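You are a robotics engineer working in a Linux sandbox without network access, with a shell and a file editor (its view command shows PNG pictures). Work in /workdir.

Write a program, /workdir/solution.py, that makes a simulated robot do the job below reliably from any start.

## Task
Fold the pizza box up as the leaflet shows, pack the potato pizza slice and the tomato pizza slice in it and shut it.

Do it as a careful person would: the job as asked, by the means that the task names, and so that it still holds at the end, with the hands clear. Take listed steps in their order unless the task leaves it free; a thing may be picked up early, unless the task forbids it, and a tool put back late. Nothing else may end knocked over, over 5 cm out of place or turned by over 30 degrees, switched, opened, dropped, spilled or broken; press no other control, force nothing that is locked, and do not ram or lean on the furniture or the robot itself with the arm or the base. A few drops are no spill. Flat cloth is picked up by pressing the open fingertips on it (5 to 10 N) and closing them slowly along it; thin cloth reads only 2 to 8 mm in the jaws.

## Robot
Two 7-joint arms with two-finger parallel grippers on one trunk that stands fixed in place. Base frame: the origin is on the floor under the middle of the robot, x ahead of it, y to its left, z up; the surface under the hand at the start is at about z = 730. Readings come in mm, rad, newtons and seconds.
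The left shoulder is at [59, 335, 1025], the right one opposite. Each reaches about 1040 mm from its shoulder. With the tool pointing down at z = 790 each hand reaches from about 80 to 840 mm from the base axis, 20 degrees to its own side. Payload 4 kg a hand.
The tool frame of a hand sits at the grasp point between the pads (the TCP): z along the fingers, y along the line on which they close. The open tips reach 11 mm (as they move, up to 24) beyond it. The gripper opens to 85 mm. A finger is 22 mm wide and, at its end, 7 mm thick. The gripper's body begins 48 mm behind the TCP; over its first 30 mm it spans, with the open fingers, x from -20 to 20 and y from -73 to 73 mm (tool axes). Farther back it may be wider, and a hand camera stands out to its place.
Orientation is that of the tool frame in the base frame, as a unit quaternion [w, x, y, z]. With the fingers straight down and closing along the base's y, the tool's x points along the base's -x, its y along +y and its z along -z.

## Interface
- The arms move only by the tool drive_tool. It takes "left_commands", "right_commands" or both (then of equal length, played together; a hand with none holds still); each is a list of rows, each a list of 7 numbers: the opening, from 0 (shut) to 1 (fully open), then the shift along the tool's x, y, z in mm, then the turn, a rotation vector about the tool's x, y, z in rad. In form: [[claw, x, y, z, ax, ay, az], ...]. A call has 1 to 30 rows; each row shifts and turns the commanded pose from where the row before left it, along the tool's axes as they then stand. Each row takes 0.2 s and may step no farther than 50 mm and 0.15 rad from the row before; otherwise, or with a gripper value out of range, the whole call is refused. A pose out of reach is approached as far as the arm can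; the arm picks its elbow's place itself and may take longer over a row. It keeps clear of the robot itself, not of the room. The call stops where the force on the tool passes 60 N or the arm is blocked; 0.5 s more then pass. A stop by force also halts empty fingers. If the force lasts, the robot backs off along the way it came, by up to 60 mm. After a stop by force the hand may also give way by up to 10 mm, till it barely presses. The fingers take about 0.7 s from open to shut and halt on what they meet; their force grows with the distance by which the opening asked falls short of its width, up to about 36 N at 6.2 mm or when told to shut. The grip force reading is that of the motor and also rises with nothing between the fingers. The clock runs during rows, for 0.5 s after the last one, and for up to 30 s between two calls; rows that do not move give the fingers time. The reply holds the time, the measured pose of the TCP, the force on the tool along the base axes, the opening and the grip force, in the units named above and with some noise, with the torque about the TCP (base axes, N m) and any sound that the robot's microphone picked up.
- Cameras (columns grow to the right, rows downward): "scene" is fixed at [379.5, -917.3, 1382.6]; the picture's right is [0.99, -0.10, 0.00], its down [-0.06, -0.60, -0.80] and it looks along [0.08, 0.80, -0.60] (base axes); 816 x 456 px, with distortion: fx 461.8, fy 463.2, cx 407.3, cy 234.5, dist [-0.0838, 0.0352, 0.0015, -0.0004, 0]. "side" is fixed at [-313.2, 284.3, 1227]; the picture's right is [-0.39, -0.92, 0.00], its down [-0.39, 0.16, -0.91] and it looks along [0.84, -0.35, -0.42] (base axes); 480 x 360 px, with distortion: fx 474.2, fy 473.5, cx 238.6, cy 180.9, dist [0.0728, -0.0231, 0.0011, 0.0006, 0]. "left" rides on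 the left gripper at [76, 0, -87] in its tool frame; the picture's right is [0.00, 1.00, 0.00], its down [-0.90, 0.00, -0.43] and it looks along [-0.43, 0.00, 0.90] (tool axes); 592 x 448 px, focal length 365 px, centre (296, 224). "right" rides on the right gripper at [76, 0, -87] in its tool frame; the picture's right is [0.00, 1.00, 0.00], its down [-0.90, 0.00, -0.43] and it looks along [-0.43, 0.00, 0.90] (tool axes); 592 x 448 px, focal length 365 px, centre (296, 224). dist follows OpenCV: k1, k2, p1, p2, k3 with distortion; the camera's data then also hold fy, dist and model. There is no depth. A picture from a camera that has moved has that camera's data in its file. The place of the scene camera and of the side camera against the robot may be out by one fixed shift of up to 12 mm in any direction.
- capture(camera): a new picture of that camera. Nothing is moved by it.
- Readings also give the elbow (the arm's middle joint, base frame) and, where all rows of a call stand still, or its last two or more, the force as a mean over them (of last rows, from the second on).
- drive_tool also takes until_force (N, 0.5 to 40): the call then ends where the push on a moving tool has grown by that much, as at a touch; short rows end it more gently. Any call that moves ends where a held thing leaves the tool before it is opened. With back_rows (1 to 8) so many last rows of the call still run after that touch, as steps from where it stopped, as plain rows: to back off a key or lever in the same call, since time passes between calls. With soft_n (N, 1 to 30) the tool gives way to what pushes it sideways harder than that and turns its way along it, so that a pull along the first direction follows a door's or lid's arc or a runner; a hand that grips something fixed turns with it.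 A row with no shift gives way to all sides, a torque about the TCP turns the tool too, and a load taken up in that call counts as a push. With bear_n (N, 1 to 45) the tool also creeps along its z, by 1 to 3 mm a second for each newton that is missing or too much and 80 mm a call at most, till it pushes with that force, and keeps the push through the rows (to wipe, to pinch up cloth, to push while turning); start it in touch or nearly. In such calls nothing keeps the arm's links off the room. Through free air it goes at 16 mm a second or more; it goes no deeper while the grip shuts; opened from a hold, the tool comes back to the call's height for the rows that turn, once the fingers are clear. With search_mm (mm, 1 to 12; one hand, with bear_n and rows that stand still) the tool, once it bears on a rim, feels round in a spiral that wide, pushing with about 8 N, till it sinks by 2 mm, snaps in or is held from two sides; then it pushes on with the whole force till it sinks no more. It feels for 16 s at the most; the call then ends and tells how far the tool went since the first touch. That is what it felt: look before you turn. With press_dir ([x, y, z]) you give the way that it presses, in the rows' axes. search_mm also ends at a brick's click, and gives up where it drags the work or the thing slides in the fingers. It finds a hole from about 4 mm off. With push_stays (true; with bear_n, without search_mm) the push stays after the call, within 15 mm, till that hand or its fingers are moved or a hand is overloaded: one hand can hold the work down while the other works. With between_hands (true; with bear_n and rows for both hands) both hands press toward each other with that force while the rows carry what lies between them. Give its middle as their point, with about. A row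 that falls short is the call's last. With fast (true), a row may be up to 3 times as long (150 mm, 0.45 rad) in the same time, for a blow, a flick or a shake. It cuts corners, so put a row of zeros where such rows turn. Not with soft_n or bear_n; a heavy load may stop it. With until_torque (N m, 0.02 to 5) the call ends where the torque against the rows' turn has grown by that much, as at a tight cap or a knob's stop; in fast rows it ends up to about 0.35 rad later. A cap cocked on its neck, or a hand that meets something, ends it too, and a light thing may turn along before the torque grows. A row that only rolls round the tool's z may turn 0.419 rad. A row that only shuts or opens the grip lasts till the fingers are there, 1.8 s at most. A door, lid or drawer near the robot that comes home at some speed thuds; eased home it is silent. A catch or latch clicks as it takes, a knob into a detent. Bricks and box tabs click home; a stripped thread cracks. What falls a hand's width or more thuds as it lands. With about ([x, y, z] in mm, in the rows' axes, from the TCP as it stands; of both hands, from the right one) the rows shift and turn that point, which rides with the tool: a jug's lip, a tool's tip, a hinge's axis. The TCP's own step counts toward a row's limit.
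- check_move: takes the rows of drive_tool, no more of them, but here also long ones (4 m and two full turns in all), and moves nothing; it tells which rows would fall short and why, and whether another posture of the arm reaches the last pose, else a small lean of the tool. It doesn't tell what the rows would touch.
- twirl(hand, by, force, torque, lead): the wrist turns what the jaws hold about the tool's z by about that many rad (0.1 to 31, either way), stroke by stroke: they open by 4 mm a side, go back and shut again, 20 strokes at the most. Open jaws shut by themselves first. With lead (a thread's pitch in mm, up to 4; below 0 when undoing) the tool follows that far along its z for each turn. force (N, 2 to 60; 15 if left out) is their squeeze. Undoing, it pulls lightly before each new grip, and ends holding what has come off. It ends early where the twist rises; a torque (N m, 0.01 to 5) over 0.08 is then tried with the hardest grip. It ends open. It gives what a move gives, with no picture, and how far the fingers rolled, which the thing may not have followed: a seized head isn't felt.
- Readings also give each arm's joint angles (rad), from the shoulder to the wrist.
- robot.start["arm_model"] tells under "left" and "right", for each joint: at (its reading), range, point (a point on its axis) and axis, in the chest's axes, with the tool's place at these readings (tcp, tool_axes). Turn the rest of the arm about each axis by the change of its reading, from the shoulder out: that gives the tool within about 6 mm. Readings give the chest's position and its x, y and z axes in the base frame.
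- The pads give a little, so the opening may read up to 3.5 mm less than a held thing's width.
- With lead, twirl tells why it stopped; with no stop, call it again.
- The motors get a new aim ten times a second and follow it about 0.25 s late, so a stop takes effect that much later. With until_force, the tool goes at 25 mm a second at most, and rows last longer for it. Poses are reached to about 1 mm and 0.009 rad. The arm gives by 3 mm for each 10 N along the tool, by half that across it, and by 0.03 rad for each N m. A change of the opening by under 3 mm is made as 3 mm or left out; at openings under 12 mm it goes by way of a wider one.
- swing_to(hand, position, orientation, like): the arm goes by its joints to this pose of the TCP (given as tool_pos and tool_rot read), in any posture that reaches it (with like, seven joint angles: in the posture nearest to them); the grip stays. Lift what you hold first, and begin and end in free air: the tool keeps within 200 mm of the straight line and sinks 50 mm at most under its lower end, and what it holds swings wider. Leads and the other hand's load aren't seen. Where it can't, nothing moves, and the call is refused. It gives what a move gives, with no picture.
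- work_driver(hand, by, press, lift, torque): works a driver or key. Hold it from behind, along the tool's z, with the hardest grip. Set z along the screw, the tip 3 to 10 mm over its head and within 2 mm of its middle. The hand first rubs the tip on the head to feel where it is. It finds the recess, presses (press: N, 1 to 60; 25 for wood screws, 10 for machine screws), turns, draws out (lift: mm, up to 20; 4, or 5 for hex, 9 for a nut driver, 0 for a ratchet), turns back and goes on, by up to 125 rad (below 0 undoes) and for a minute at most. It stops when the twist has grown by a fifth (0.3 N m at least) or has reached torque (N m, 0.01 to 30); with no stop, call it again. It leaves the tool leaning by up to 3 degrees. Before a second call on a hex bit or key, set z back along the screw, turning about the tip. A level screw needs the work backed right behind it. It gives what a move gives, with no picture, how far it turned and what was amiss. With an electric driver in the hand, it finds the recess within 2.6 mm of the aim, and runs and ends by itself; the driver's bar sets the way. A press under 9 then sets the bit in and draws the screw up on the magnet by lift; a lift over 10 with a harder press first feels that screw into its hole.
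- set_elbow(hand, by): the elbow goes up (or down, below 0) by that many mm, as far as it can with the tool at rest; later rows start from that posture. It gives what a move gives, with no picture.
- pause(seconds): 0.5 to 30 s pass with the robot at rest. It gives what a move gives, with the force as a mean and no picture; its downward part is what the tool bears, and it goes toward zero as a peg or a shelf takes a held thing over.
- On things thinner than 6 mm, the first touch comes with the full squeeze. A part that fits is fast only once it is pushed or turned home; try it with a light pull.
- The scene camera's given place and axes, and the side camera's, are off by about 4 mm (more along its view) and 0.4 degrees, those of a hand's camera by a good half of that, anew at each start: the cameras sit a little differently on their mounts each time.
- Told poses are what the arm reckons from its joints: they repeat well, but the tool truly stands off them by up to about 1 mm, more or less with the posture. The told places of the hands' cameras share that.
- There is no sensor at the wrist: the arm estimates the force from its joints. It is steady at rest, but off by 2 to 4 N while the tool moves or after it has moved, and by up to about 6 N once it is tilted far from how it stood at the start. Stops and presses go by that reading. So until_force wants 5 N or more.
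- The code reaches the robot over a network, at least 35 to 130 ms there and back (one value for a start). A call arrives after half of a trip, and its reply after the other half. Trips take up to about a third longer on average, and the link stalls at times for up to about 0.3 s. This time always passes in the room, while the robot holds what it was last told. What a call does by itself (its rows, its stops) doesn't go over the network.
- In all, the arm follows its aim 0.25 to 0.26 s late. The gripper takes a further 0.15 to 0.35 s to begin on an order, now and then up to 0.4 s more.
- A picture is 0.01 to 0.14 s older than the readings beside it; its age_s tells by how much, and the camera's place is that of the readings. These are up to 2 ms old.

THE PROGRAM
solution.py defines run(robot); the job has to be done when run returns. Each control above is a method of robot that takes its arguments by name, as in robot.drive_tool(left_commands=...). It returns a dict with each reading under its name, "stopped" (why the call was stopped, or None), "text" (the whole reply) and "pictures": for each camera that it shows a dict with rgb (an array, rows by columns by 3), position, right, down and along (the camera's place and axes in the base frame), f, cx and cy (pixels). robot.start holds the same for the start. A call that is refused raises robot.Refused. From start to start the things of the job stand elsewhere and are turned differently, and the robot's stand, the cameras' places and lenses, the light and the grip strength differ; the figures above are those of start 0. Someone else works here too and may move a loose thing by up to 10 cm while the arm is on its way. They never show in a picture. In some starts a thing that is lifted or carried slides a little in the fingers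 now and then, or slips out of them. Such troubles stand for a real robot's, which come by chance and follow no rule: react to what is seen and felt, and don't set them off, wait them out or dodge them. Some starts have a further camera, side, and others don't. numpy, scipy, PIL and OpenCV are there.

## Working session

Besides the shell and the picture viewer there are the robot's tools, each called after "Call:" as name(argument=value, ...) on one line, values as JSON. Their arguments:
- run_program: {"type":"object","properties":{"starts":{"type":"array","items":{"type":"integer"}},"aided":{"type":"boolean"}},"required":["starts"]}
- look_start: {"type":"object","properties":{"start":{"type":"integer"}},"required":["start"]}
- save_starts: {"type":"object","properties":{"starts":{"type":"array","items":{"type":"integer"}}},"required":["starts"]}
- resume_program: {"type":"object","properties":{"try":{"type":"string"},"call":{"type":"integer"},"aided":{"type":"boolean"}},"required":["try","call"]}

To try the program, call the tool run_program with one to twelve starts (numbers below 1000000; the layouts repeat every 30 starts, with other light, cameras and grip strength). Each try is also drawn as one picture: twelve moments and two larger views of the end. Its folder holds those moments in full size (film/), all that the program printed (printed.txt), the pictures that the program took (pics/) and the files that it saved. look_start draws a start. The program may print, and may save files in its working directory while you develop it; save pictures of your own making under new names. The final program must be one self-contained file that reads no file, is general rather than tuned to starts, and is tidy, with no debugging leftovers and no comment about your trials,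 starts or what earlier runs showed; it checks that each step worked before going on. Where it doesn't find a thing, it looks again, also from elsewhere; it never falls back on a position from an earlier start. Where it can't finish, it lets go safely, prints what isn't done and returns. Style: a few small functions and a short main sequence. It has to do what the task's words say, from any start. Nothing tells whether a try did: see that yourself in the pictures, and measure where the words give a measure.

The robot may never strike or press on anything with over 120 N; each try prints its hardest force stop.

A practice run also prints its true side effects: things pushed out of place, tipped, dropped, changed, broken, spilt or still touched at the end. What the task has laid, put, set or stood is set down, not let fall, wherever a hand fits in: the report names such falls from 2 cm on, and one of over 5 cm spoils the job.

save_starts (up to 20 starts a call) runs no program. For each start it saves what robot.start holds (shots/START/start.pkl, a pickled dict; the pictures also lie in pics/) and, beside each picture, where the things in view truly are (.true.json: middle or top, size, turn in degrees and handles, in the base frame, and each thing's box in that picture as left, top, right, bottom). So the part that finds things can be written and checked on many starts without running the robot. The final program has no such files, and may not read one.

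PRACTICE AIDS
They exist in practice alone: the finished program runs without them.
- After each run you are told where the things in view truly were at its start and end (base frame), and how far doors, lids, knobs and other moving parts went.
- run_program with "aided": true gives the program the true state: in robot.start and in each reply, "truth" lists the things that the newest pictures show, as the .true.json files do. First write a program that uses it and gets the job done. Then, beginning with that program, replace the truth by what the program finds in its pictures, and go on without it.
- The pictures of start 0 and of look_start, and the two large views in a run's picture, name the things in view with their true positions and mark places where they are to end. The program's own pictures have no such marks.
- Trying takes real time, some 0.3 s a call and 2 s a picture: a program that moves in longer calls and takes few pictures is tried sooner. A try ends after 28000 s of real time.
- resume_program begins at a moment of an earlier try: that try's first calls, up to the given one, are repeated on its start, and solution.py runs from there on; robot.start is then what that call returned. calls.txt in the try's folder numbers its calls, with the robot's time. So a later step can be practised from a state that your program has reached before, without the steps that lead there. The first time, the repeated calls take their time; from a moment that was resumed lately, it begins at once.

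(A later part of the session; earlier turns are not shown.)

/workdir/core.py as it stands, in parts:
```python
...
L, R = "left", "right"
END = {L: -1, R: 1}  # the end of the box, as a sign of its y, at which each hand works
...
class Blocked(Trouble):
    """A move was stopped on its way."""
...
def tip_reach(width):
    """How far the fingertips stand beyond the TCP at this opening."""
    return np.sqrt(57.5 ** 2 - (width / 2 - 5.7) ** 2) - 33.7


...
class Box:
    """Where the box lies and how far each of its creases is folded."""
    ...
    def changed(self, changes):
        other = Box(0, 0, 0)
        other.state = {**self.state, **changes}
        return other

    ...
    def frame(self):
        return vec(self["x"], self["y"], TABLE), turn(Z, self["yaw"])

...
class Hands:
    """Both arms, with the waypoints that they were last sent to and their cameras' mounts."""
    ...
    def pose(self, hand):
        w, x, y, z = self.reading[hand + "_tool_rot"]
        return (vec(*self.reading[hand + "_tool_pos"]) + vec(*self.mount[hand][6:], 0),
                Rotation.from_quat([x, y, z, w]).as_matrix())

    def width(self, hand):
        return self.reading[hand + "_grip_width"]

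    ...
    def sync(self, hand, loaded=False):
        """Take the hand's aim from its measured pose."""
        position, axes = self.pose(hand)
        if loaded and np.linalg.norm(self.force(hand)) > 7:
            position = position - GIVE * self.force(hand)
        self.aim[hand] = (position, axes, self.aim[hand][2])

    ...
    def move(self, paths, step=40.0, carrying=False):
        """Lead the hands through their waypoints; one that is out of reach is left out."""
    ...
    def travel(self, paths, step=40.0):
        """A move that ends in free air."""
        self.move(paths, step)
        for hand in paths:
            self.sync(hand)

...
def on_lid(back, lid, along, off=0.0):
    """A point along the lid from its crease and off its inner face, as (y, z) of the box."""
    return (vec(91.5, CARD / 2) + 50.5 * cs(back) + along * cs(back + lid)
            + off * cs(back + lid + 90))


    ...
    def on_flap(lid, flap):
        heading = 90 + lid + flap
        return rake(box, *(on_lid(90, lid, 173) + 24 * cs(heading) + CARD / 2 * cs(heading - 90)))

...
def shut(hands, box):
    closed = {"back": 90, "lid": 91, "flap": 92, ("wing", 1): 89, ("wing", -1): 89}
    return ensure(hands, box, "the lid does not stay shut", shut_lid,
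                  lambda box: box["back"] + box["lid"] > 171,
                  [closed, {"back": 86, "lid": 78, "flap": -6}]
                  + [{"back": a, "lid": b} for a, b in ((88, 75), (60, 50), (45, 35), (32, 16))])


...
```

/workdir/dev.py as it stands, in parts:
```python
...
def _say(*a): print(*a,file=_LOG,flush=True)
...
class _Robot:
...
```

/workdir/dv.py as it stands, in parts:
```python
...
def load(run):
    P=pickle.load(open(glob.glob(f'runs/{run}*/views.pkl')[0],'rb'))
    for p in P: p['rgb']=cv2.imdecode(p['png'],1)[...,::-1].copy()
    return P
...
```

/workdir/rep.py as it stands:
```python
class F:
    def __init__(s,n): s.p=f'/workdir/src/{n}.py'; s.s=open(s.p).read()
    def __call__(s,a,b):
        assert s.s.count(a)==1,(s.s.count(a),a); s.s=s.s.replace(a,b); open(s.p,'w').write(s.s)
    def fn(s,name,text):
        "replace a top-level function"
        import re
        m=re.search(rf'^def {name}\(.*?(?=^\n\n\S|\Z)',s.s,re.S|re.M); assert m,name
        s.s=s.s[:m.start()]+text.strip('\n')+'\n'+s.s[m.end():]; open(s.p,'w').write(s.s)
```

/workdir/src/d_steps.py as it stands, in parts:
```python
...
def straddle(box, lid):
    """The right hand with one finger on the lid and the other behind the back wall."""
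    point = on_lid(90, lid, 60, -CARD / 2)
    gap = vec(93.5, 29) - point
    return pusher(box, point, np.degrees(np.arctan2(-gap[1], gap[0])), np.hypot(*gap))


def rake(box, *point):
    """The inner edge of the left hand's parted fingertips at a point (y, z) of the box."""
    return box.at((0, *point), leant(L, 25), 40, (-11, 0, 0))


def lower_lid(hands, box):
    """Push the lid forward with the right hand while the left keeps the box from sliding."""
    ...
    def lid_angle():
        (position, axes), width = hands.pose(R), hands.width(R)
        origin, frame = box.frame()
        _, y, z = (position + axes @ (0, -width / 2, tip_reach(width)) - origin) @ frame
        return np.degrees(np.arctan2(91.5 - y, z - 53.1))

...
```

```bash
cd /workdir && python3 - <<'E'
import glob,re,math
out=[]
for f in sorted(glob.glob('runs/0[7-9]*/log.txt')):
    L=open(f).read().split('\n'); st={}; n=0; last=None
    for l in L:
        if l.startswith('['):
            for k,v in re.findall(r' (back|lid|flap)=(-?\d+)',l): st[k]=int(v)
        if 'tuck_flap' in l:
            if ' R(' in l: n+=1; last=re.search(r'R\(([-\d,]+)\)',l).group(1)
            elif n: out.append((f.split('/')[1],n,last,st.get('back',0)+st.get('lid',0))); n=0
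print(len(out)); print(' '.join(f"{a[:3]}/{a[9:]}:{b}:{c.split(',')[2]}:{d}" for a,b,c,d in out))
E
```

```text
30
076/100:7:45:0 076/101:7:47:0 076/102:7:46:0 076/103:7:47:0 076/104:8:46:0 076/105:7:46:0 076/106:6:45:0 076/107:7:45:0 076/108:7:47:0 076/109:7:43:0 076/110:6:44:0 076/111:6:44:0 082/121:7:46:174 082/124:7:46:175 082/126:7:46:179 082/62:7:46:174 082/86:7:43:177 087/110:7:46:176 087/113:7:45:174 087/121:7:46:172 087/134:7:46:175 087/135:7:45:177 087/137:7:46:174 088/129:8:46:177 089/126:7:45:176 091/140:7:46:175 094/150:7:45:174 095/150:7:46:176 096/150:7:44:176 097/150:4:46:173
```

```bash
cd /workdir && python3 - <<'E'
from rep import F
f=F('d_steps')
f('''    hands.travel({L: [rake(box, -125, 64), rake(box, -125, 115)]}, 15)
''','''    hands.travel({L: [rake(box, -125, 64), rake(box, -125, 115)]}, 15)
    if lid_angle() < 79:
        raise Blocked("the flap is caught on the front wall")
''')
f('''    if box["lid"] < 68:
        lower_lid(hands, box)
''','''    lid = box["back"] + box["lid"] - 90
    if lid < 68:
        lower_lid(hands, box)
''')
f('straddle(box, box["back"] + box["lid"] - 92)','straddle(box, lid - 2)')
E
diff d_steps_v4.py src/d_steps.py
cat > x18.py <<'E'

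def run(robot):
    robot=_Robot(robot)
    try:
        H=Hands(robot); H.mount,st=_pk.load(open('/workdir/s150.pkl','rb'))
        for h in END: H.sync(h,loaded=True)
        b=Box(0,0,0).changed(st); _S['box']=b; _S['free']=0
        H.aim[L]=(*H.aim[L][:2],40); H.aim[R]=straddle(b,87)
        first=[1]; full=shut_lid
        def rest(hands,box):
            if not first: return full(hands,box)
            first.pop()
            for aim in (90,93,96): hands.move({R:[straddle(box,aim)]},15)
            hands.travel({L: [rake(box, -125, 64), rake(box, -125, 115)]}, 15)
            (position, axes), width = H.pose(R), H.width(R); c,B=box.frame()
            _, y, z = (position + axes @ (0, -width / 2, tip_reach(width)) - c) @ B
            _say('lid_angle',np.degrees(np.arctan2(91.5 - y, z - 53.1)))
            raise Blocked('caught')
        globals()['shut_lid']=rest
        shut(H,b)
    except Exception: _say(_tb.format_exc()); raise
E
./build x18.py
```

```text
293c293,294
<     hands.move({L: [on_flap(lid_angle(), flap) for flap in np.linspace(box["flap"] - 15, 108, 6)]}, 8)
---
>     hands.move({L: [on_flap(min(lid_angle(), 76), flap)
>                     for flap in np.linspace(box["flap"] - 15, 108, 6)]}, 8)
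295c296
<         if lid_angle() < 82:
---
>         if lid_angle() < min(aim, 82):
297a299,300
>     if lid_angle() < 79:
>         raise Blocked("the flap is caught on the front wall")
301,302c304,307
<     """Bring the lid down with its flap inside, unless it is so already, and press it home."""
<     if box["lid"] < 68:
---
>     """Bring the lid down, from open or from ajar, with its flap inside, and press it home."""
>     above = [pusher(box, (32, 75), 25, 80), pusher(box, (50, 150), 25, 80)]
>     lid = box["back"] + box["lid"] - 90
>     if lid < 68:
304c309,312
<         tuck_flap(hands, box)
---
>     else:
>         hands.travel({R: [box.at((0, 150, 280), upright(135), 80), *above[::-1]]}, 25)
>         hands.move({R: [straddle(box, lid - 2)]}, 5)
>     tuck_flap(hands, box)
307,308c315
<     if box["lid"] < 68:
<         hands.travel({R: [pusher(box, (32, 75), 25, 80), pusher(box, (50, 150), 25, 80)]}, 15)
---
>     hands.travel({R: above}, 15)
1409 core.py
```

Call:
resume_program(try="093_start150", call=287, aided=true)

```text
start 150: the program crashed; ended at 682 s after 37 calls; force stops 3, the hardest at 70 N; side effects: none; picture: runs/099_start150/film.png
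truly, at the start (base frame, mm): pizza box middle [398.0, -179.0, 731.0], turned -149.0 degrees; potato pizza slice middle [396.0, 178.0, 754.0], turned -45.0 degrees; pizza box inside top [399.0, -180.0, 733.0], turned -149.0 degrees; tomato pizza slice middle [457.0, 112.0, 754.0], turned -50.0 degrees; small serving board middle [427.0, 145.0, 736.0], turned -47.0 degrees; pizza box left lid wing middle [605.0, -324.0, 731.0], turned to 0.0 degrees (shut 90.0, open 0.0); pizza box lid middle [517.0, -374.0, 731.0], turned to 0.0 degrees (shut 90.0, open 0.0); pizza box leaflet middle [751.0, -258.0, 863.0], turned -73.0 degrees; pizza box back wall middle [459.0, -278.0, 731.0], turned to -0.0 degrees (shut 90.0, open 0.0); pizza box left back ear middle [554.0, -220.0, 731.0], turned to 0.0 degrees (shut 90.0, open 0.0); pizza box lid flap middle [572.0, -465.0, 731.0], turned to 0.0 degrees (shut 90.0, open 0.0); pizza box right lid wing middle [432.0, -429.0, 731.0], turned to 0.0 degrees (shut 90.0, open 0.0); pizza box right back ear middle [363.0, -336.0, 731.0], turned to 0.0 degrees (shut 90.0, open 0.0); pizza box left side middle [494.0, -121.0, 731.0], turned to 0.0 degrees (shut 90.0, open 0.0); pizza box right side middle [303.0, -237.0, 731.0], turned to 0.0 degrees (shut 90.0, open 0.0); pizza box left front ear middle [432.0, -20.0, 731.0], turned to -0.0 degrees (shut 90.0, open 0.0)
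truly, at the end (base frame, mm): pizza box middle [420.0, -227.0, 731.0], turned 177.0 degrees; potato pizza slice middle [386.0, -229.0, 745.0], turned -4.0 degrees; pizza box inside top [420.0, -229.0, 733.0], turned 177.0 degrees; tomato pizza slice middle [456.0, -236.0, 745.0], turned -3.0 degrees; pizza box wall top middle [426.0, -139.0, 782.0], turned to 84.0 degrees (shut 90.0, open 0.0); pizza box lid flap middle [416.0, -303.0, 949.0], turned to 59.2 degrees (shut 90.0, open 0.0); pizza box inner wall middle [425.0, -143.0, 758.0], turned to 95.1 degrees (shut 90.0, open 0.0); pizza box front wall middle [426.0, -136.0, 757.0], turned to 89.5 degrees (shut 90.0, open 0.0); pizza box right lid wing middle [332.0, -312.0, 856.0], turned to 87.1 degrees (shut 90.0, open 0.0); pizza box left lid wing middle [498.0, -321.0, 856.0], turned to 87.4 degrees (shut 90.0, open 0.0); pizza box lid middle [414.0, -336.0, 856.0], turned to 48.5 degrees (shut 90.0, open 0.0); pizza box right side middle [334.0, -222.0, 757.0], turned to 89.6 degrees (shut 90.0, open 0.0); pizza box left side middle [507.0, -233.0, 757.0], turned to 89.8 degrees (shut 90.0, open 0.0); pizza box right back ear middle [357.0, -312.0, 757.0], turned to 89.9 degrees (shut 90.0, open 0.0); pizza box left back ear middle [474.0, -320.0, 757.0], turned to 87.0 degrees (shut 90.0, open 0.0); pizza box back wall middle [414.0, -335.0, 751.0], turned to 50.9 degrees (shut 90.0, open 0.0)
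truly, parts that move: pizza box left lid wing turns from 90 (shut) to 0 (open) degrees: 0 at the start, 0 to 89.3 on the way, 87.4 at the end; pizza box lid turns from 90 (shut) to 0 (open) degrees: 0 at the start, 0 to 80.4 on the way, 48.5 at the end; pizza box back wall turns from 90 (shut) to 0 (open) degrees: -0 at the start, -0 to 86.2 on the way, 50.9 at the end; pizza box left back ear turns from 90 (shut) to 0 (open) degrees: 0 at the start, 0 to 101.1 on the way, 87 at the end; pizza box lid flap turns from 90 (shut) to 0 (open) degrees: 0 at the start, 0 to 90.7 on the way, 59.2 at the end; pizza box right lid wing turns from 90 (shut) to 0 (open) degrees: 0 at the start, 0 to 88.8 on the way, 87.1 at the end; pizza box right back ear turns from 90 (shut) to 0 (open) degrees: 0 at the start, 0 to 102.8 on the way, 89.9 at the end; pizza box left side turns from 90 (shut) to 0 (open) degrees: 0 at the start, 0 to 90.3 on the way, 89.8 at the end
Traceback (most recent call last):
  File "solution.py", line 1547, in run
    shut(H,b)
    ~~~~^^^^^
  File "solution.py", line 1384, in shut
    return ensure(hands, box, "the lid does not stay shut", shut_lid,
  File "solution.py", line 1333, in ensure
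    raise Trouble(what)
<run_path>.Trouble: the lid does not stay shut
```

```bash
cd /workdir; cat runs/099_start150/log.txt | cut -c1-260
```

```text
[601] rest:3 R(-2,64,54) e(-2,2,12) F(3,4,28) w68.8 | 0,1,0 s-=89 s+=89 e-+=89 front=90 top=89 back=86 lid=80 w-=88 w+=88 flap=90
[602] rest:3 R(-2,64,55) e(-2,2,15) F(3,5,33) w68.4 | 0,1,0
[604] rest:3 R(-2,63,56) e(-2,1,16) F(5,5,38) w70.4 | 0,1,0
[607] rest:4 L(4,-136,112) e(4,-1,2) F(1,0,1) w40.0 | -1,1,0
lid_angle 77.2147068124563
[609] back_off:8 L(3,-136,172) w40.0 | -1,1,0
   ! stopped in row 6 (right hand): the held thing left the tool
[612] back_off:8 R(1,63,174) w64.8 | 1,-4,0 back=65 lid=57 flap=59
[615] go_to_vie:10 L(0,-110,200) R(-1,200,370) | 1,-4,0 e-+=87 back=50 lid=48
== inspect call 10 pic 2 real 40 at 417,-246,177 mis 0.005 err 1,-1,0 e++=88 :: front=91/89 top=85/89 inner=95/0 back=53/50 lid=47/48 flap=59/59 s+=90/89 w+=88/87 e++=86/88 e+-=85/0 s-=90/89 w-=90/87 e-+=86/87 e--=86/0 j7 -2.2 -1.3
[621] lower_lid:4 L(0,-116,37) w40.0 R(-0,129,199) | 1,-1,0
[622] lower_lid:7 L(1,-103,37) w40.0 R(-0,108,197) | 0,1,0
   ! stopped in row 5 (right hand): the force on the tool passed its limit at 63 N (the readings are from after the stop)
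[630] lower_lid:9 R(-6,62,114) | -0,-5,-1 e-+=98 e++=99 back=67 lid=58
[632] back_off:8 L(-0,-109,169) w40.0 | 0,-8,-1 e-+=101 e++=102
[634] back_off:8 R(-6,61,172) | 0,-8,-1 e-+=87 e++=90 back=59 lid=54
[637] go_to_vie:10 L(-0,-110,200) R(-1,200,370) | 0,-8,-1 back=51 lid=49
== inspect call 19 pic 4 real 83 at 418,-240,177 mis 0.004 err 1,-2,-1 :: front=91/89 top=85/87 inner=95/0 back=53/51 lid=49/49 flap=59/59 s+=90/89 w+=88/87 e++=86/90 e+-=86/0 s-=89/89 w-=90/87 e-+=86/87 e--=86/0 j7 -2.2 -1.4
[643] lower_lid:4 L(0,-115,37) w40.0 R(1,124,200) | 1,-2,-1
[644] lower_lid:7 L(-0,-103,38) w40.0 R(-0,105,196) | 1,-1,0
   ! stopped in row 4 (right hand): the force on the tool passed its limit at 70 N (the readings are from after the stop)
[652] lower_lid:9 R(-7,60,118) | -1,-6,0 e-+=97 e++=99 top=86 back=67 lid=58
[654] back_off:8 L(-1,-108,169) w40.0 | -1,-6,0 e-+=101 e++=103
[656] back_off:8 R(-6,59,177) | -1,-6,0 e-+=88 e++=90 back=59 lid=54
[659] go_to_vie:10 L(0,-110,200) R(-1,200,370) | -1,-6,0 back=51 lid=48
== inspect call 28 pic 6 real 123 at 419,-235,177 mis 0.004 err -0,-1,0 inner=94 :: front=91/89 top=85/86 inner=95/94 back=53/51 lid=48/48 flap=59/59 s+=90/89 w+=88/87 e++=86/90 e+-=86/0 s-=90/90 w-=90/87 e-+=86/87 e--=86/0 j7 -2.2 -1.4
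[665] lower_lid:4 L(-0,-116,38) w40.0 R(2,125,200) e(2,-1,-0) F(0,1,-1) | -0,-1,0
[666] lower_lid:7 L(-0,-103,37) w40.0 R(-0,106,196) | 1,0,0
   ! stopped in row 5 (right hand): the force on the tool passed its limit at 70 N (the readings are from after the stop)
[674] lower_lid:9 R(-8,61,115) | -2,-7,0 e-+=97 e++=99 back=67 lid=58
[676] back_off:8 L(-2,-110,170) w40.0 | -1,-7,0 e-+=100 e++=102
[678] back_off:8 R(-7,60,173) e(1,-1,-2) F(0,-2,-1) | -1,-8,0 e-+=88 e++=90 back=59 lid=54
[682] go_to_vie:10 L(-1,-109,200) R(-1,200,369) | -1,-8,0 back=51 lid=48
== inspect call 37 pic 8 real 163 at 421,-228,177 mis 0.005 err 1,-1,0 :: front=91/90 top=85/84 inner=95/95 back=53/51 lid=48/48 flap=59/59 s+=90/90 w+=88/87 e++=86/90 e+-=85/0 s-=90/90 w-=90/87 e-+=86/87 e--=86/0 j7 -2.3 -1.4
Traceback (most recent call last):
  File "solution.py", line 1547, in run
    shut(H,b)
    ~~~~^^^^^
  File "solution.py", line 1384, in shut
    return ensure(hands, box, "the lid does not stay shut", shut_lid,
  File "solution.py", line 1333, in ensure
    raise Trouble(what)
<run_path>.Trouble: the lid does not stay shut
```

```bash
cd /workdir && python3 - <<'E'
from rep import F
f=F('d_steps')
f('''    hands.travel({L: [rake(box, -128, 45), rake(box, -128, 145)]})
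    hands.move({L: [on_flap(min(lid_angle(), 76), flap)
                    for flap in np.linspace(box["flap"] - 15, 108, 6)]}, 8)
    for aim in range(69, 97, 3):
        if lid_angle() < min(aim, 82):
            hands.move({L: [on_flap(min(lid_angle() + 3, 79), 108)], R: [straddle(box, aim)]}, 15)
    hands.travel({L: [rake(box, -125, 64), rake(box, -125, 115)]}, 15)
    if lid_angle() < 79:
        raise Blocked("the flap is caught on the front wall")
''','''    for _ in range(3):
        hands.travel({L: [rake(box, -128, 45), rake(box, -128, 145)]})
        hands.move({L: [on_flap(min(lid_angle(), 76), flap)
                        for flap in np.linspace(box["flap"] - 15, 108, 6)]}, 8)
        for aim in range(69, 97, 3):
            if lid_angle() < min(aim, 82):
                hands.move({L: [on_flap(min(lid_angle() + 3, 79), 108)], R: [straddle(box, aim)]}, 15)
        hands.travel({L: [rake(box, -125, 64), rake(box, -125, 115)]}, 15)
        if lid_angle() > 79:
            return
        hands.move({R: [straddle(box, angle) for angle in (86, 76, 66)]}, 5)
    raise Blocked("the flap is caught on the front wall")
''')
f('''    """Push the lid forward with the right hand while the left keeps the box from sliding."""
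    push = partial(pusher, box)
    start = box["back"], box["lid"], 160
''','''    """Push the lid forward with the right hand while the left keeps the box from sliding.

    A lid that is bent already is pushed near its crease, so that its wings clear the ears.
    """
    push = partial(pusher, box)
    if box["lid"] < 32:
        stages = (45, 20, 160), (60, 24, 150), (75, 28, 130), (85, 35, 100), (88, 48, 75), (90, 60, 60)
    else:
        stages = *((back, box["lid"], 10) for back in (62, 72, 82, 92)), (92, 55, 30), (90, 60, 60)
    start = box["back"], box["lid"], stages[0][2]
''')
f('''    stages = (45, 20, 160), (60, 24, 150), (75, 28, 130), (85, 35, 100), (88, 48, 75), (90, 60, 60)
    hands.move({R: [push(on_lid(*stage''','''    hands.move({R: [push(on_lid(*stage''')
E
./build x18.py
```

```text
1418 core.py
```

Call:
resume_program(try="093_start150", call=287, aided=true)

```text
start 150: the program ran to its end; ended at 654 s after 33 calls; force stops 0; side effects: none; picture: runs/100_start150/film.png
truly, at the start (base frame, mm): pizza box middle [398.0, -179.0, 731.0], turned -149.0 degrees; potato pizza slice middle [396.0, 178.0, 754.0], turned -45.0 degrees; pizza box inside top [399.0, -180.0, 733.0], turned -149.0 degrees; tomato pizza slice middle [457.0, 112.0, 754.0], turned -50.0 degrees; small serving board middle [427.0, 145.0, 736.0], turned -47.0 degrees; pizza box left lid wing middle [605.0, -324.0, 731.0], turned to 0.0 degrees (shut 90.0, open 0.0); pizza box lid middle [517.0, -374.0, 731.0], turned to 0.0 degrees (shut 90.0, open 0.0); pizza box leaflet middle [751.0, -258.0, 863.0], turned -73.0 degrees; pizza box back wall middle [459.0, -278.0, 731.0], turned to -0.0 degrees (shut 90.0, open 0.0); pizza box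 left back ear middle [554.0, -220.0, 731.0], turned to 0.0 degrees (shut 90.0, open 0.0); pizza box lid flap middle [572.0, -465.0, 731.0], turned to 0.0 degrees (shut 90.0, open 0.0); pizza box right lid wing middle [432.0, -429.0, 731.0], turned to 0.0 degrees (shut 90.0, open 0.0); pizza box right back ear middle [363.0, -336.0, 731.0], turned to 0.0 degrees (shut 90.0, open 0.0); pizza box left side middle [494.0, -121.0, 731.0], turned to 0.0 degrees (shut 90.0, open 0.0); pizza box right side middle [303.0, -237.0, 731.0], turned to 0.0 degrees (shut 90.0, open 0.0); pizza box left front ear middle [432.0, -20.0, 731.0], turned to -0.0 degrees (shut 90.0, open 0.0)
truly, at the end (base frame, mm): pizza box wall top middle [421.0, -158.0, 782.0], turned to 86.8 degrees (shut 90.0, open 0.0); pizza box front wall middle [421.0, -155.0, 757.0], turned to 89.4 degrees (shut 90.0, open 0.0); pizza box inner wall middle [421.0, -162.0, 757.0], turned to 92.6 degrees (shut 90.0, open 0.0); pizza box lid flap middle [421.0, -166.0, 754.0], turned to 84.9 degrees (shut 90.0, open 0.0); pizza box lid middle [415.0, -254.0, 778.0], turned to 94.6 degrees (shut 90.0, open 0.0); pizza box left lid wing middle [498.0, -256.0, 759.0], turned to 87.9 degrees (shut 90.0, open 0.0); pizza box right lid wing middle [333.0, -246.0, 759.0], turned to 87.9 degrees (shut 90.0, open 0.0); pizza box left side middle [502.0, -252.0, 757.0], turned to 89.6 degrees (shut 90.0, open 0.0); pizza box right side middle [329.0, -241.0, 757.0], turned to 89.6 degrees (shut 90.0, open 0.0); pizza box back wall middle [410.0, -339.0, 757.0], turned to 87.6 degrees (shut 90.0, open 0.0); small serving board middle [427.0, 145.0, 736.0], turned -47.0 degrees; pizza box leaflet middle [751.0, -258.0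, 863.0], turned -73.0 degrees
truly, parts that move: pizza box left lid wing turns from 90 (shut) to 0 (open) degrees: 0 at the start, 0 to 87.9 on the way, 87.9 at the end; pizza box lid turns from 90 (shut) to 0 (open) degrees: 0 at the start, 0 to 94.6 on the way, 94.6 at the end; pizza box back wall turns from 90 (shut) to 0 (open) degrees: -0 at the start, -0 to 89.9 on the way, 87.6 at the end; pizza box left back ear turns from 90 (shut) to 0 (open) degrees: 0 at the start, 0 to 89.7 on the way, 89.6 at the end; pizza box lid flap turns from 90 (shut) to 0 (open) degrees: 0 at the start, 0 to 97.2 on the way, 84.9 at the end; pizza box right lid wing turns from 90 (shut) to 0 (open) degrees: 0 at the start, 0 to 87.9 on the way, 87.9 at the end; pizza box right back ear turns from 90 (shut) to 0 (open) degrees: 0 at the start, 0 to 89.9 on the way, 89.6 at the end; pizza box left side turns from 90 (shut) to 0 (open) degrees: 0 at the start, 0 to 89.6 on the way, 89.6 at the end
```

```bash
cd /workdir; cat runs/100_start150/log.txt | cut -c1-200; python3 - <<'E'
s=open('x18.py').read()
s=s.replace("            raise Blocked('caught')\n","""            hands.move({R: [straddle(box, angle) for angle in (86, 76, 66)]}, 5)
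            ll=lower_lid; globals()['lower_lid']=lambda h,b:None
            try: full(hands,box)
            finally: globals()['lower_lid']=ll
""")
open('x19.py','w').write(s)
E
./build x19.py
```

```text
[601] rest:3 R(-2,64,54) e(-2,2,12) F(3,4,29) w69.1 | 0,1,0 s-=89 s+=89 e-+=89 front=90 top=89 back=86 lid=80 w-=88 w+=88 flap=90
[602] rest:3 R(-2,64,55) e(-2,2,15) F(3,4,33) w68.8 | 0,1,0
[604] rest:3 R(-2,64,56) e(-2,1,17) F(5,4,39) w69.1 | 0,1,0
[607] rest:4 L(3,-136,112) e(3,-1,2) F(2,-2,1) w40.0 | -1,1,0
lid_angle 77.08250249048609
[609] back_off:8 L(3,-136,172) w40.0 | -1,1,0
   ! stopped in row 6 (right hand): the held thing left the tool
[612] back_off:8 R(0,63,174) w65.5 | 1,-4,-1 back=65 lid=57 flap=59
[615] go_to_vie:10 L(-0,-110,200) R(-0,201,369) | 1,-4,-1 e-+=87 back=50 lid=48
== inspect call 10 pic 2 real 35 at 417,-247,176 mis 0.004 err 1,-2,-0 e++=88 :: front=91/89 top=85/89 inner=95/0 back=52/50 lid=48/48 flap=59/59 s+=90/89 w+=89/87 e++=86/88 e+-=85/0 s-=90/89 w-=90/87
[620] lower_lid:11 L(0,-115,38) w40.0 R(1,155,52) | 1,-2,-0
[621] lower_lid:14 L(-0,-103,36) w40.0 R(0,134,49) | 1,0,-0
[625] lower_lid:15 R(-0,46,80) | 1,0,-0 e-+=90 back=90 lid=61
[628] lower_lid:18 R(-1,68,57) w76.9 | 1,0,-0 back=85 lid=66
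[629] lower_lid:20 R(-1,66,54) w72.7 | 1,0,-0 back=88 lid=68
[630] tuck_flap:13 L(0,-138,140) w40.0 | 1,0,-0
[633] tuck_flap:14 L(-0,-80,96) w40.0 | 1,-1,-0 back=85 lid=71 flap=96
[634] tuck_flap:18 L(-0,-82,89) w40.0 R(-1,66,53) w72.7 | 1,-1,-0
[635] tuck_flap:18 L(-0,-84,81) w40.0 R(-1,65,52) w73.3 | 1,0,-0 lid=76
[636] tuck_flap:18 L(-0,-85,74) w40.0 R(-1,65,50) e(-1,2,1) F(2,2,2) w70.0 | 1,0,-0 lid=78
[637] tuck_flap:18 L(-0,-87,63) w40.0 R(-1,65,48) w69.7 | 1,0,-0 lid=81
[638] tuck_flap:18 L(-0,-88,56) w40.0 R(-1,64,47) w69.1 | 1,0,-0 lid=83
[638] tuck_flap:18 L(0,-88,55) w40.0 R(-1,63,47) e(-1,1,2) F(1,2,4) w69.7 | 1,0,-0
[640] tuck_flap:18 L(0,-89,54) e(0,-3,-2) F(2,-8,-0) w40.0 R(-1,64,46) e(-1,1,3) F(1,3,8) w67.7 | 1,0,1 back=87 lid=87 flap=91
   ! stopped in row 3 (right hand): the held thing left the tool
[643] tuck_flap:19 L(0,-136,111) w40.0 | 1,0,-0 lid=89
[644] shut_lid:10 L(-0,-65,76) w40.0 | 1,0,-0
[647] shut_lid:11 L(-1,-65,51) w40.0 | 1,0,-0 top=87 lid=94 flap=85
[649] shut_lid:12 R(-0,87,133) w80.8 | 1,0,-0
[651] shut_lid:13 L(-1,-65,125) w40.0 | 1,0,-0
[654] go_to_vie:10 L(-0,-109,200) R(-1,201,370) | 1,0,-0
== inspect call 33 pic 4 real 121 at 417,-247,177 mis 0.005 err 1,0,-1 inner=93 :: front=91/89 top=85/87 inner=95/93 back=94/88 lid=91/95 flap=92/85 s+=90/90 w+=89/88 e++=86/90 e+-=86/0 s-=90/90 w-=89
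1418 core.py
```

Call:
resume_program(try="093_start150", call=287, aided=true)

```text
start 150: the program ran to its end; ended at 634 s after 22 calls; force stops 0; side effects: none; picture: runs/101_start150/film.png
truly, at the start (base frame, mm): pizza box middle [398.0, -179.0, 731.0], turned -149.0 degrees; potato pizza slice middle [396.0, 178.0, 754.0], turned -45.0 degrees; pizza box inside top [399.0, -180.0, 733.0], turned -149.0 degrees; tomato pizza slice middle [457.0, 112.0, 754.0], turned -50.0 degrees; small serving board middle [427.0, 145.0, 736.0], turned -47.0 degrees; pizza box left lid wing middle [605.0, -324.0, 731.0], turned to 0.0 degrees (shut 90.0, open 0.0); pizza box lid middle [517.0, -374.0, 731.0], turned to 0.0 degrees (shut 90.0, open 0.0); pizza box leaflet middle [751.0, -258.0, 863.0], turned -73.0 degrees; pizza box back wall middle [459.0, -278.0, 731.0], turned to -0.0 degrees (shut 90.0, open 0.0); pizza box left back ear middle [554.0, -220.0, 731.0], turned to 0.0 degrees (shut 90.0, open 0.0); pizza box lid flap middle [572.0, -465.0, 731.0], turned to 0.0 degrees (shut 90.0, open 0.0); pizza box right lid wing middle [432.0, -429.0, 731.0], turned to 0.0 degrees (shut 90.0, open 0.0); pizza box right back ear middle [363.0, -336.0, 731.0], turned to 0.0 degrees (shut 90.0, open 0.0); pizza box left side middle [494.0, -121.0, 731.0], turned to 0.0 degrees (shut 90.0, open 0.0); pizza box right side middle [303.0, -237.0, 731.0], turned to 0.0 degrees (shut 90.0, open 0.0); pizza box left front ear middle [432.0, -20.0, 731.0], turned to -0.0 degrees (shut 90.0, open 0.0)
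truly, at the end (base frame, mm): pizza box wall top middle [421.0, -160.0, 782.0], turned to 87.3 degrees (shut 90.0, open 0.0); pizza box front wall middle [422.0, -156.0, 757.0], turned to 89.4 degrees (shut 90.0, open 0.0); pizza box inner wall middle [421.0, -163.0, 757.0], turned to 91.9 degrees (shut 90.0, open 0.0); pizza box lid flap middle [421.0, -168.0, 754.0], turned to 85.1 degrees (shut 90.0, open 0.0); pizza box lid middle [416.0, -255.0, 778.0], turned to 94.6 degrees (shut 90.0, open 0.0); pizza box left lid wing middle [499.0, -257.0, 759.0], turned to 87.9 degrees (shut 90.0, open 0.0); pizza box right lid wing middle [334.0, -248.0, 759.0], turned to 87.9 degrees (shut 90.0, open 0.0); pizza box left side middle [503.0, -253.0, 757.0], turned to 89.6 degrees (shut 90.0, open 0.0); pizza box right side middle [330.0, -244.0, 757.0], turned to 89.6 degrees (shut 90.0, open 0.0); pizza box back wall middle [412.0, -341.0, 757.0], turned to 87.6 degrees (shut 90.0, open 0.0); small serving board middle [427.0, 145.0, 736.0], turned -47.0 degrees; pizza box leaflet middle [751.0, -258.0, 863.0], turned -73.0 degrees
truly, parts that move: pizza box left lid wing turns from 90 (shut) to 0 (open) degrees: 0 at the start, 0 to 87.9 on the way, 87.9 at the end; pizza box lid turns from 90 (shut) to 0 (open) degrees: 0 at the start, 0 to 94.6 on the way, 94.6 at the end; pizza box back wall turns from 90 (shut) to 0 (open) degrees: -0 at the start, -0 to 87.6 on the way, 87.6 at the end; pizza box left back ear turns from 90 (shut) to 0 (open) degrees: 0 at the start, 0 to 89.6 on the way, 89.6 at the end; pizza box lid flap turns from 90 (shut) to 0 (open) degrees: 0 at the start, 0 to 97 on the way, 85.1 at the end; pizza box right lid wing turns from 90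 (shut) to 0 (open) degrees: 0 at the start, 0 to 87.9 on the way, 87.9 at the end; pizza box right back ear turns from 90 (shut) to 0 (open) degrees: 0 at the start, 0 to 0 on the way, 0 at the end; pizza box left side turns from 90 (shut) to 0 (open) degrees: 0 at the start, 0 to 89.6 on the way, 89.6 at the end
```

```bash
cd /workdir; cat runs/101_start150/log.txt | cut -c1-200
```

```text
[601] rest:3 R(-2,64,54) e(-2,2,12) F(3,4,28) w68.8 | 0,1,0 s-=89 s+=89 e-+=89 front=90 top=89 back=86 lid=80 w-=88 w+=88 flap=90
[602] rest:3 R(-2,64,55) e(-2,2,15) F(3,5,34) w68.4 | 0,1,0
[604] rest:3 R(-3,63,56) e(-3,1,17) F(6,6,40) w70.0 | 0,1,0
[607] rest:4 L(3,-136,112) e(3,-1,2) F(2,-1,2) w40.0 | -1,1,0
lid_angle 77.02582508129576
[609] rest:8 R(-1,66,54) w74.9 | 0,-2,0 lid=71 flap=59
[611] tuck_flap:13 L(-1,-138,140) w40.0 | 0,-2,0
[614] tuck_flap:14 L(-1,-80,97) w40.0 | 0,-0,0 flap=96
[615] tuck_flap:18 L(-1,-82,89) w40.0 R(-1,66,53) w73.6 | 0,1,0 lid=74
[616] tuck_flap:18 L(-1,-83,81) w40.0 R(-1,65,51) w72.7 | 0,1,0 lid=76
   ! stopped in row 1 (right hand): the held thing left the tool
[618] tuck_flap:18 L(-0,-86,71) w40.0 R(-1,66,49) e(-1,2,0) F(-1,4,2) w70.7 | 0,2,0 lid=79 flap=94
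[619] tuck_flap:18 L(-0,-87,61) w40.0 R(-1,64,48) w70.4 | 0,1,0 lid=82
[620] tuck_flap:18 L(-0,-88,57) w40.0 R(-0,64,46) w70.4 | 0,1,0
[621] tuck_flap:18 L(-0,-88,55) w40.0 R(-0,64,46) w68.8 | 0,1,0 lid=85
[623] tuck_flap:19 L(0,-135,111) w40.0 | 0,-0,0 flap=91
[624] shut_lid:10 L(-0,-65,76) w40.0 | 0,-1,0
[627] shut_lid:11 L(-0,-65,52) w40.0 | 0,-1,0 lid=95 flap=85
[629] shut_lid:12 R(0,87,133) w80.5 | 0,-1,0
[631] shut_lid:13 L(0,-66,126) w40.0 | 0,-1,0
[634] go_to_vie:10 L(0,-109,199) R(-1,200,370) | 0,-1,0
== inspect call 22 pic 2 real 77 at 418,-249,177 mis 0.005 err 1,-1,-0 inner=92 :: front=91/89 top=85/87 inner=95/92 back=86/88 lid=88/95 flap=-16/85 s+=90/90 w+=88/88 e++=86/0 e+-=85/0 s-=91/90 w-=90
```

```bash
cd /workdir && ./build final && cp solution.py final_v5.py && diff final_v4.py solution.py | grep -c '^[<>]'; sed -n '/^def lower_lid/,/^# -----/p' solution.py; grep -nE 'open\(|pickle|truth|_say|TODO|debug' solution.py; awk 'length>104' solution.py | wc -l
```

```text
1418 core.py
44
def lower_lid(hands, box):
    """Push the lid forward with the right hand while the left keeps the box from sliding.

    A lid that is bent already is pushed near its crease, so that its wings clear the ears.
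    """
    push = partial(pusher, box)
    if box["lid"] < 32:
        stages = (45, 20, 160), (60, 24, 150), (75, 28, 130), (85, 35, 100), (88, 48, 75), (90, 60, 60)
    else:
        stages = *((back, box["lid"], 10) for back in (62, 72, 82, 92)), (92, 55, 30), (90, 60, 60)
    start = box["back"], box["lid"], stages[0][2]
    hands.travel({L: [rake(box, -105, 110), rake(box, -105, 42)],
                  R: [box.at((0, 310, 300), upright(135)), push((320, 190), 25),
                      push(on_lid(*start, -30), 35)]})
    hands.move({L: [rake(box, -93.5, 42)], R: [push(on_lid(*start, -8), 35)]}, 15)
    hands.move({R: [push(on_lid(*stage, -CARD / 2), 35) for stage in stages]}, 10)
    hands.check_arrived(R, "the lid is caught")
    point = on_lid(*stages[-1], -CARD / 2)
    hands.move({R: [push(point, 25, width) for width in (0, 20, 40, 60, 80)]
                + [push(point, 35, 80), push(point, 44, 80), straddle(box, 60)]})
    hands.move({R: [straddle(box, 66)]}, 5)


def tuck_flap(hands, box):
    """The left hand steers the flap in behind the front wall as the right brings the lid down."""
    def lid_angle():
        (position, axes), width = hands.pose(R), hands.width(R)
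        origin, frame = box.frame()
        _, y, z = (position + axes @ (0, -width / 2, tip_reach(width)) - origin) @ frame
        return np.degrees(np.arctan2(91.5 - y, z - 53.1))

    def on_flap(lid, flap):
        heading = 90 + lid + flap
        return rake(box, *(on_lid(90, lid, 173) + 24 * cs(heading) + CARD / 2 * cs(heading - 90)))

    for _ in range(3):
        hands.travel({L: [rake(box, -128, 45), rake(box, -128, 145)]})
        hands.move({L: [on_flap(min(lid_angle(), 76), flap)
                        for flap in np.linspace(box["flap"] - 15, 108, 6)]}, 8)
        for aim in range(69, 97, 3):
            if lid_angle() < min(aim, 82):
                hands.move({L: [on_flap(min(lid_angle() + 3, 79), 108)], R: [straddle(box, aim)]}, 15)
        hands.travel({L: [rake(box, -125, 64), rake(box, -125, 115)]}, 15)
        if lid_angle() > 79:
            return
        hands.move({R: [straddle(box, angle) for angle in (86, 76, 66)]}, 5)
    raise Blocked("the flap is caught on the front wall")


def shut_lid(hands, box):
    """Bring the lid down, from open or from ajar, with its flap inside, and press it home."""
    above = [pusher(box, (32, 75), 25, 80), pusher(box, (50, 150), 25, 80)]
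    lid = box["back"] + box["lid"] - 90
    if lid < 68:
        lower_lid(hands, box)
    else:
        hands.travel({R: [box.at((0, 150, 280), upright(135), 80), *above[::-1]]}, 25)
        hands.move({R: [straddle(box, lid - 2)]}, 5)
    tuck_flap(hands, box)
    hands.travel({L: [rake(box, -55, 125), rake(box, -55, 80)]})
    hands.move({L: [rake(box, -55, 55)]}, 3)
    hands.travel({R: above}, 15)
    hands.travel({L: [rake(box, -55, 66), rake(box, -55, 130)]}, 12)


# ---------------------------------------------------------------- seeing the slices
6
```

Call:
run_program(starts=[162,163,164,165,166,167,168,169,171,172,173,174])

```text
start 162: the program ran to its end; ended at 639 s after 302 calls; force stops 0; side effects: none; picture: runs/102_start162/film.png
truly, at the start (base frame, mm): pizza box middle [425.0, -170.0, 731.0], turned 174.0 degrees; potato pizza slice middle [445.0, 90.0, 754.0], turned 99.0 degrees; pizza box inside top [425.0, -172.0, 733.0], turned 174.0 degrees; tomato pizza slice middle [433.0, 180.0, 754.0], turned 94.0 degrees; pizza box leaflet middle [696.0, -244.0, 863.0], turned -82.0 degrees; pizza box left back ear middle [525.0, -297.0, 731.0], turned to 0.0 degrees (shut 90.0, open 0.0); pizza box left lid wing middle [504.0, -411.0, 731.0], turned to 0.0 degrees (shut 90.0, open 0.0); pizza box left side middle [537.0, -181.0, 731.0], turned to 0.0 degrees (shut 90.0, open 0.0); pizza box back wall middle [414.0, -286.0, 731.0], turned to -0.0 degrees (shut 90.0, open 0.0); pizza box lid middle [403.0, -397.0, 731.0], turned to 0.0 degrees (shut 90.0, open 0.0); small serving board middle [439.0, 135.0, 736.0], turned 97.0 degrees; pizza box inner wall middle [442.0, 2.0, 731.0], turned to 0.0 degrees (shut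 90.0, open 0.0); pizza box wall top middle [440.0, -26.0, 731.0], turned to -0.0 degrees (shut 90.0, open 0.0); pizza box right back ear middle [303.0, -275.0, 731.0], turned to 0.0 degrees (shut 90.0, open 0.0); pizza box left front ear middle [548.0, -64.0, 731.0], turned to -0.0 degrees (shut 90.0, open 0.0); pizza box lid flap middle [392.0, -504.0, 731.0], turned to 0.0 degrees (shut 90.0, open 0.0)
truly, at the end (base frame, mm): pizza box middle [440.0, -218.0, 731.0], turned 174.0 degrees; potato pizza slice middle [401.0, -217.0, 745.0], turned 175.0 degrees; pizza box inside top [439.0, -219.0, 733.0], turned 174.0 degrees; tomato pizza slice middle [473.0, -223.0, 745.0], turned 175.0 degrees; pizza box wall top middle [448.0, -129.0, 782.0], turned to 86.3 degrees (shut 90.0, open 0.0); pizza box front wall middle [449.0, -126.0, 757.0], turned to 89.4 degrees (shut 90.0, open 0.0); pizza box inner wall middle [448.0, -133.0, 757.0], turned to 92.9 degrees (shut 90.0, open 0.0); pizza box lid flap middle [448.0, -138.0, 754.0], turned to 85.2 degrees (shut 90.0, open 0.0); pizza box left front ear middle [506.0, -135.0, 757.0], turned to 89.6 degrees (shut 90.0, open 0.0); pizza box right front ear middle [391.0, -124.0, 757.0], turned to 89.6 degrees (shut 90.0, open 0.0); pizza box lid middle [439.0, -225.0, 778.0], turned to 94.6 degrees (shut 90.0, open 0.0); pizza box left lid wing middle [521.0, -230.0, 759.0], turned to 87.9 degrees (shut 90.0, open 0.0); pizza box right lid wing middle [357.0, -214.0, 759.0], turned to 87.9 degrees (shut 90.0, open 0.0); pizza box left side middle [526.0, -226.0, 757.0], turned to 89.6 degrees (shut 90.0, open 0.0); pizza box right side middle [353.0, -209.0, 757.0], turned to 89.6 degrees (shut 90.0, open 0.0);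 pizza box back wall middle [430.0, -310.0, 757.0], turned to 87.6 degrees (shut 90.0, open 0.0)
truly, parts that move: pizza box left back ear turns from 90 (shut) to 0 (open) degrees: 0 at the start, -17.4 to 161.7 on the way, 89.6 at the end; pizza box left lid wing turns from 90 (shut) to 0 (open) degrees: 0 at the start, 0 to 146.6 on the way, 87.9 at the end; pizza box left side turns from 90 (shut) to 0 (open) degrees: 0 at the start, 0 to 142.9 on the way, 89.6 at the end; pizza box back wall turns from 90 (shut) to 0 (open) degrees: -0 at the start, -1.5 to 90.5 on the way, 87.6 at the end; pizza box lid turns from 90 (shut) to 0 (open) degrees: 0 at the start, -0.2 to 94.6 on the way, 94.6 at the end; pizza box inner wall turns from 90 (shut) to 0 (open) degrees: 0 at the start, 0 to 149.5 on the way, 92.9 at the end; pizza box wall top turns from 90 (shut) to 0 (open) degrees: -0 at the start, -0.9 to 89.8 on the way, 86.3 at the end; pizza box right back ear turns from 90 (shut) to 0 (open) degrees: 0 at the start, -15.5 to 162 on the way, 89.6 at the end

start 163: the program ran to its end; ended at 597 s after 287 calls; force stops 0; side effects: none; picture: runs/102_start163/film.png
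truly, at the start (base frame, mm): pizza box middle [381.0, -224.0, 731.0], turned 169.0 degrees; potato pizza slice middle [368.0, 209.0, 754.0], turned 169.0 degrees; pizza box inside top [381.0, -226.0, 733.0], turned 169.0 degrees; tomato pizza slice middle [280.0, 229.0, 754.0], turned 164.0 degrees; pizza box left back ear middle [469.0, -359.0, 731.0], turned to 0.0 degrees (shut 90.0, open 0.0); pizza box left side middle [491.0, -245.0, 731.0], turned to 0.0 degrees (shut 90.0, open 0.0); pizza box left lid wing middle [438.0, -471.0, 731.0], turned to 0.0 degrees (shut 90.0, open 0.0); pizza box back wall middle [359.0, -339.0, 731.0], turned to -0.0 degrees (shut 90.0, open 0.0); pizza box lid middle [339.0, -448.0, 731.0], turned to 0.0 degrees (shut 90.0, open 0.0); pizza box leaflet middle [726.0, -170.0, 863.0], turned -96.0 degrees; pizza box inner wall middle [413.0, -54.0, 731.0], turned to 0.0 degrees (shut 90.0, open 0.0); small serving board middle [324.0, 219.0, 736.0], turned 167.0 degrees; pizza box wall top middle [408.0, -81.0, 731.0], turned to -0.0 degrees (shut 90.0, open 0.0); pizza box left front ear middle [512.0, -129.0, 731.0], turned to -0.0 degrees (shut 90.0, open 0.0); pizza box front wall middle [403.0, -109.0, 731.0], turned to -0.0 degrees (shut 90.0, open 0.0); pizza box right back ear middle [250.0, -318.0, 731.0], turned to 0.0 degrees (shut 90.0, open 0.0)
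truly, at the end (base frame, mm): pizza box middle [434.0, -218.0, 731.0], turned 175.0 degrees; potato pizza slice middle [400.0, -219.0, 745.0], turned 175.0 degrees; pizza box inside top [434.0, -219.0, 733.0], turned 175.0 degrees; tomato pizza slice middle [470.0, -224.0, 745.0], turned 176.0 degrees; pizza box wall top middle [441.0, -130.0, 782.0], turned to 86.6 degrees (shut 90.0, open 0.0); pizza box front wall middle [441.0, -126.0, 757.0], turned to 89.4 degrees (shut 90.0, open 0.0); pizza box inner wall middle [441.0, -133.0, 757.0], turned to 92.6 degrees (shut 90.0, open 0.0); pizza box lid flap middle [440.0, -138.0, 755.0], turned to 85.4 degrees (shut 90.0, open 0.0); pizza box left front ear middle [498.0, -134.0, 757.0], turned to 89.6 degrees (shut 90.0, open 0.0); pizza box lid middle [433.0, -225.0, 779.0], turned to 94.3 degrees (shut 90.0, open 0.0); pizza box left lid wing middle [516.0, -229.0, 759.0], turned to 87.9 degrees (shut 90.0, open 0.0); pizza box right lid wing middle [351.0, -216.0, 759.0], turned to 87.9 degrees (shut 90.0, open 0.0); pizza box left side middle [520.0, -225.0, 757.0], turned to 89.6 degrees (shut 90.0, open 0.0); pizza box right side middle [348.0, -211.0, 757.0], turned to 89.6 degrees (shut 90.0, open 0.0); pizza box back wall middle [427.0, -310.0, 757.0], turned to 87.6 degrees (shut 90.0, open 0.0); pizza box left back ear middle [485.0, -311.0, 757.0], turned to 89.6 degrees (shut 90.0, open 0.0)
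truly, parts that move: pizza box left back ear turns from 90 (shut) to 0 (open) degrees: 0 at the start, -17.2 to 161.6 on the way, 89.6 at the end; pizza box left side turns from 90 (shut) to 0 (open) degrees: 0 at the start, 0 to 142.8 on the way, 89.6 at the end; pizza box left lid wing turns from 90 (shut) to 0 (open) degrees: 0 at the start, 0 to 146.9 on the way, 87.9 at the end; pizza box back wall turns from 90 (shut) to 0 (open) degrees: -0 at the start, -1.3 to 90.5 on the way, 87.6 at the end; pizza box lid turns from 90 (shut) to 0 (open) degrees: 0 at the start, -0.3 to 94.3 on the way, 94.3 at the end; pizza box inner wall turns from 90 (shut) to 0 (open) degrees: 0 at the start, 0 to 150.1 on the way, 92.6 at the end; pizza box wall top turns from 90 (shut) to 0 (open) degrees: -0 at the start, -0.3 to 89.5 on the way, 86.6 at the end; pizza box left front ear turns from 90 (shut) to 0 (open) degrees: -0 at the start, -17.2 to 160.7 on the way, 89.6 at the end

start 164: the program ran to its end; ended at 630 s after 295 calls; force stops 0; side effects: none; picture: runs/102_start164/film.png
truly, at the start (base frame, mm): pizza box middle [449.0, -344.0, 731.0], turned 168.0 degrees; potato pizza slice middle [447.0, 23.0, 754.0], turned 51.0 degrees; pizza box inside top [449.0, -346.0, 733.0], turned 168.0 degrees; tomato pizza slice middle [506.0, 91.0, 754.0], turned 46.0 degrees; pizza box left lid wing middle [500.0, -592.0, 731.0], turned to 0.0 degrees (shut 90.0, open 0.0); pizza box left back ear middle [534.0, -481.0, 731.0], turned to 0.0 degrees (shut 90.0, open 0.0); pizza box lid middle [401.0, -567.0, 731.0], turned to 0.0 degrees (shut 90.0, open 0.0); pizza box back wall middle [425.0, -458.0, 731.0], turned to -0.0 degrees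 (shut 90.0, open 0.0); small serving board middle [476.0, 57.0, 736.0], turned 49.0 degrees; pizza box lid flap middle [379.0, -672.0, 731.0], turned to 0.0 degrees (shut 90.0, open 0.0); pizza box left side middle [558.0, -367.0, 731.0], turned to 0.0 degrees (shut 90.0, open 0.0); pizza box right lid wing middle [301.0, -549.0, 731.0], turned to 0.0 degrees (shut 90.0, open 0.0); pizza box leaflet middle [725.0, -362.0, 863.0], turned -101.0 degrees; pizza box right front ear middle [364.0, -206.0, 731.0], turned to -0.0 degrees (shut 90.0, open 0.0); pizza box inner wall middle [485.0, -175.0, 731.0], turned to 0.0 degrees (shut 90.0, open 0.0); pizza box right back ear middle [316.0, -435.0, 731.0], turned to 0.0 degrees (shut 90.0, open 0.0)
truly, at the end (base frame, mm): pizza box middle [414.0, -250.0, 731.0], turned 175.0 degrees; potato pizza slice middle [380.0, -251.0, 745.0], turned 173.0 degrees; pizza box inside top [414.0, -252.0, 733.0], turned 175.0 degrees; tomato pizza slice middle [449.0, -254.0, 745.0], turned 175.0 degrees; pizza box wall top middle [422.0, -162.0, 782.0], turned to 86.6 degrees (shut 90.0, open 0.0); pizza box front wall middle [422.0, -159.0, 757.0], turned to 89.5 degrees (shut 90.0, open 0.0); pizza box inner wall middle [422.0, -165.0, 757.0], turned to 93.9 degrees (shut 90.0, open 0.0); pizza box lid flap middle [421.0, -170.0, 755.0], turned to 83.8 degrees (shut 90.0, open 0.0); pizza box right front ear middle [365.0, -157.0, 757.0], turned to 89.6 degrees (shut 90.0, open 0.0); pizza box left front ear middle [479.0, -167.0, 757.0], turned to 89.6 degrees (shut 90.0, open 0.0); pizza box lid middle [414.0, -257.0, 779.0], turned to 94.4 degrees (shut 90.0, open 0.0); pizza box right lid wing middle [331.0, -247.0, 759.0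], turned to 87.9 degrees (shut 90.0, open 0.0); pizza box left lid wing middle [496.0, -262.0, 759.0], turned to 87.9 degrees (shut 90.0, open 0.0); pizza box right side middle [328.0, -242.0, 757.0], turned to 89.6 degrees (shut 90.0, open 0.0); pizza box left side middle [501.0, -258.0, 757.0], turned to 89.6 degrees (shut 90.0, open 0.0); pizza box back wall middle [406.0, -342.0, 757.0], turned to 87.6 degrees (shut 90.0, open 0.0)
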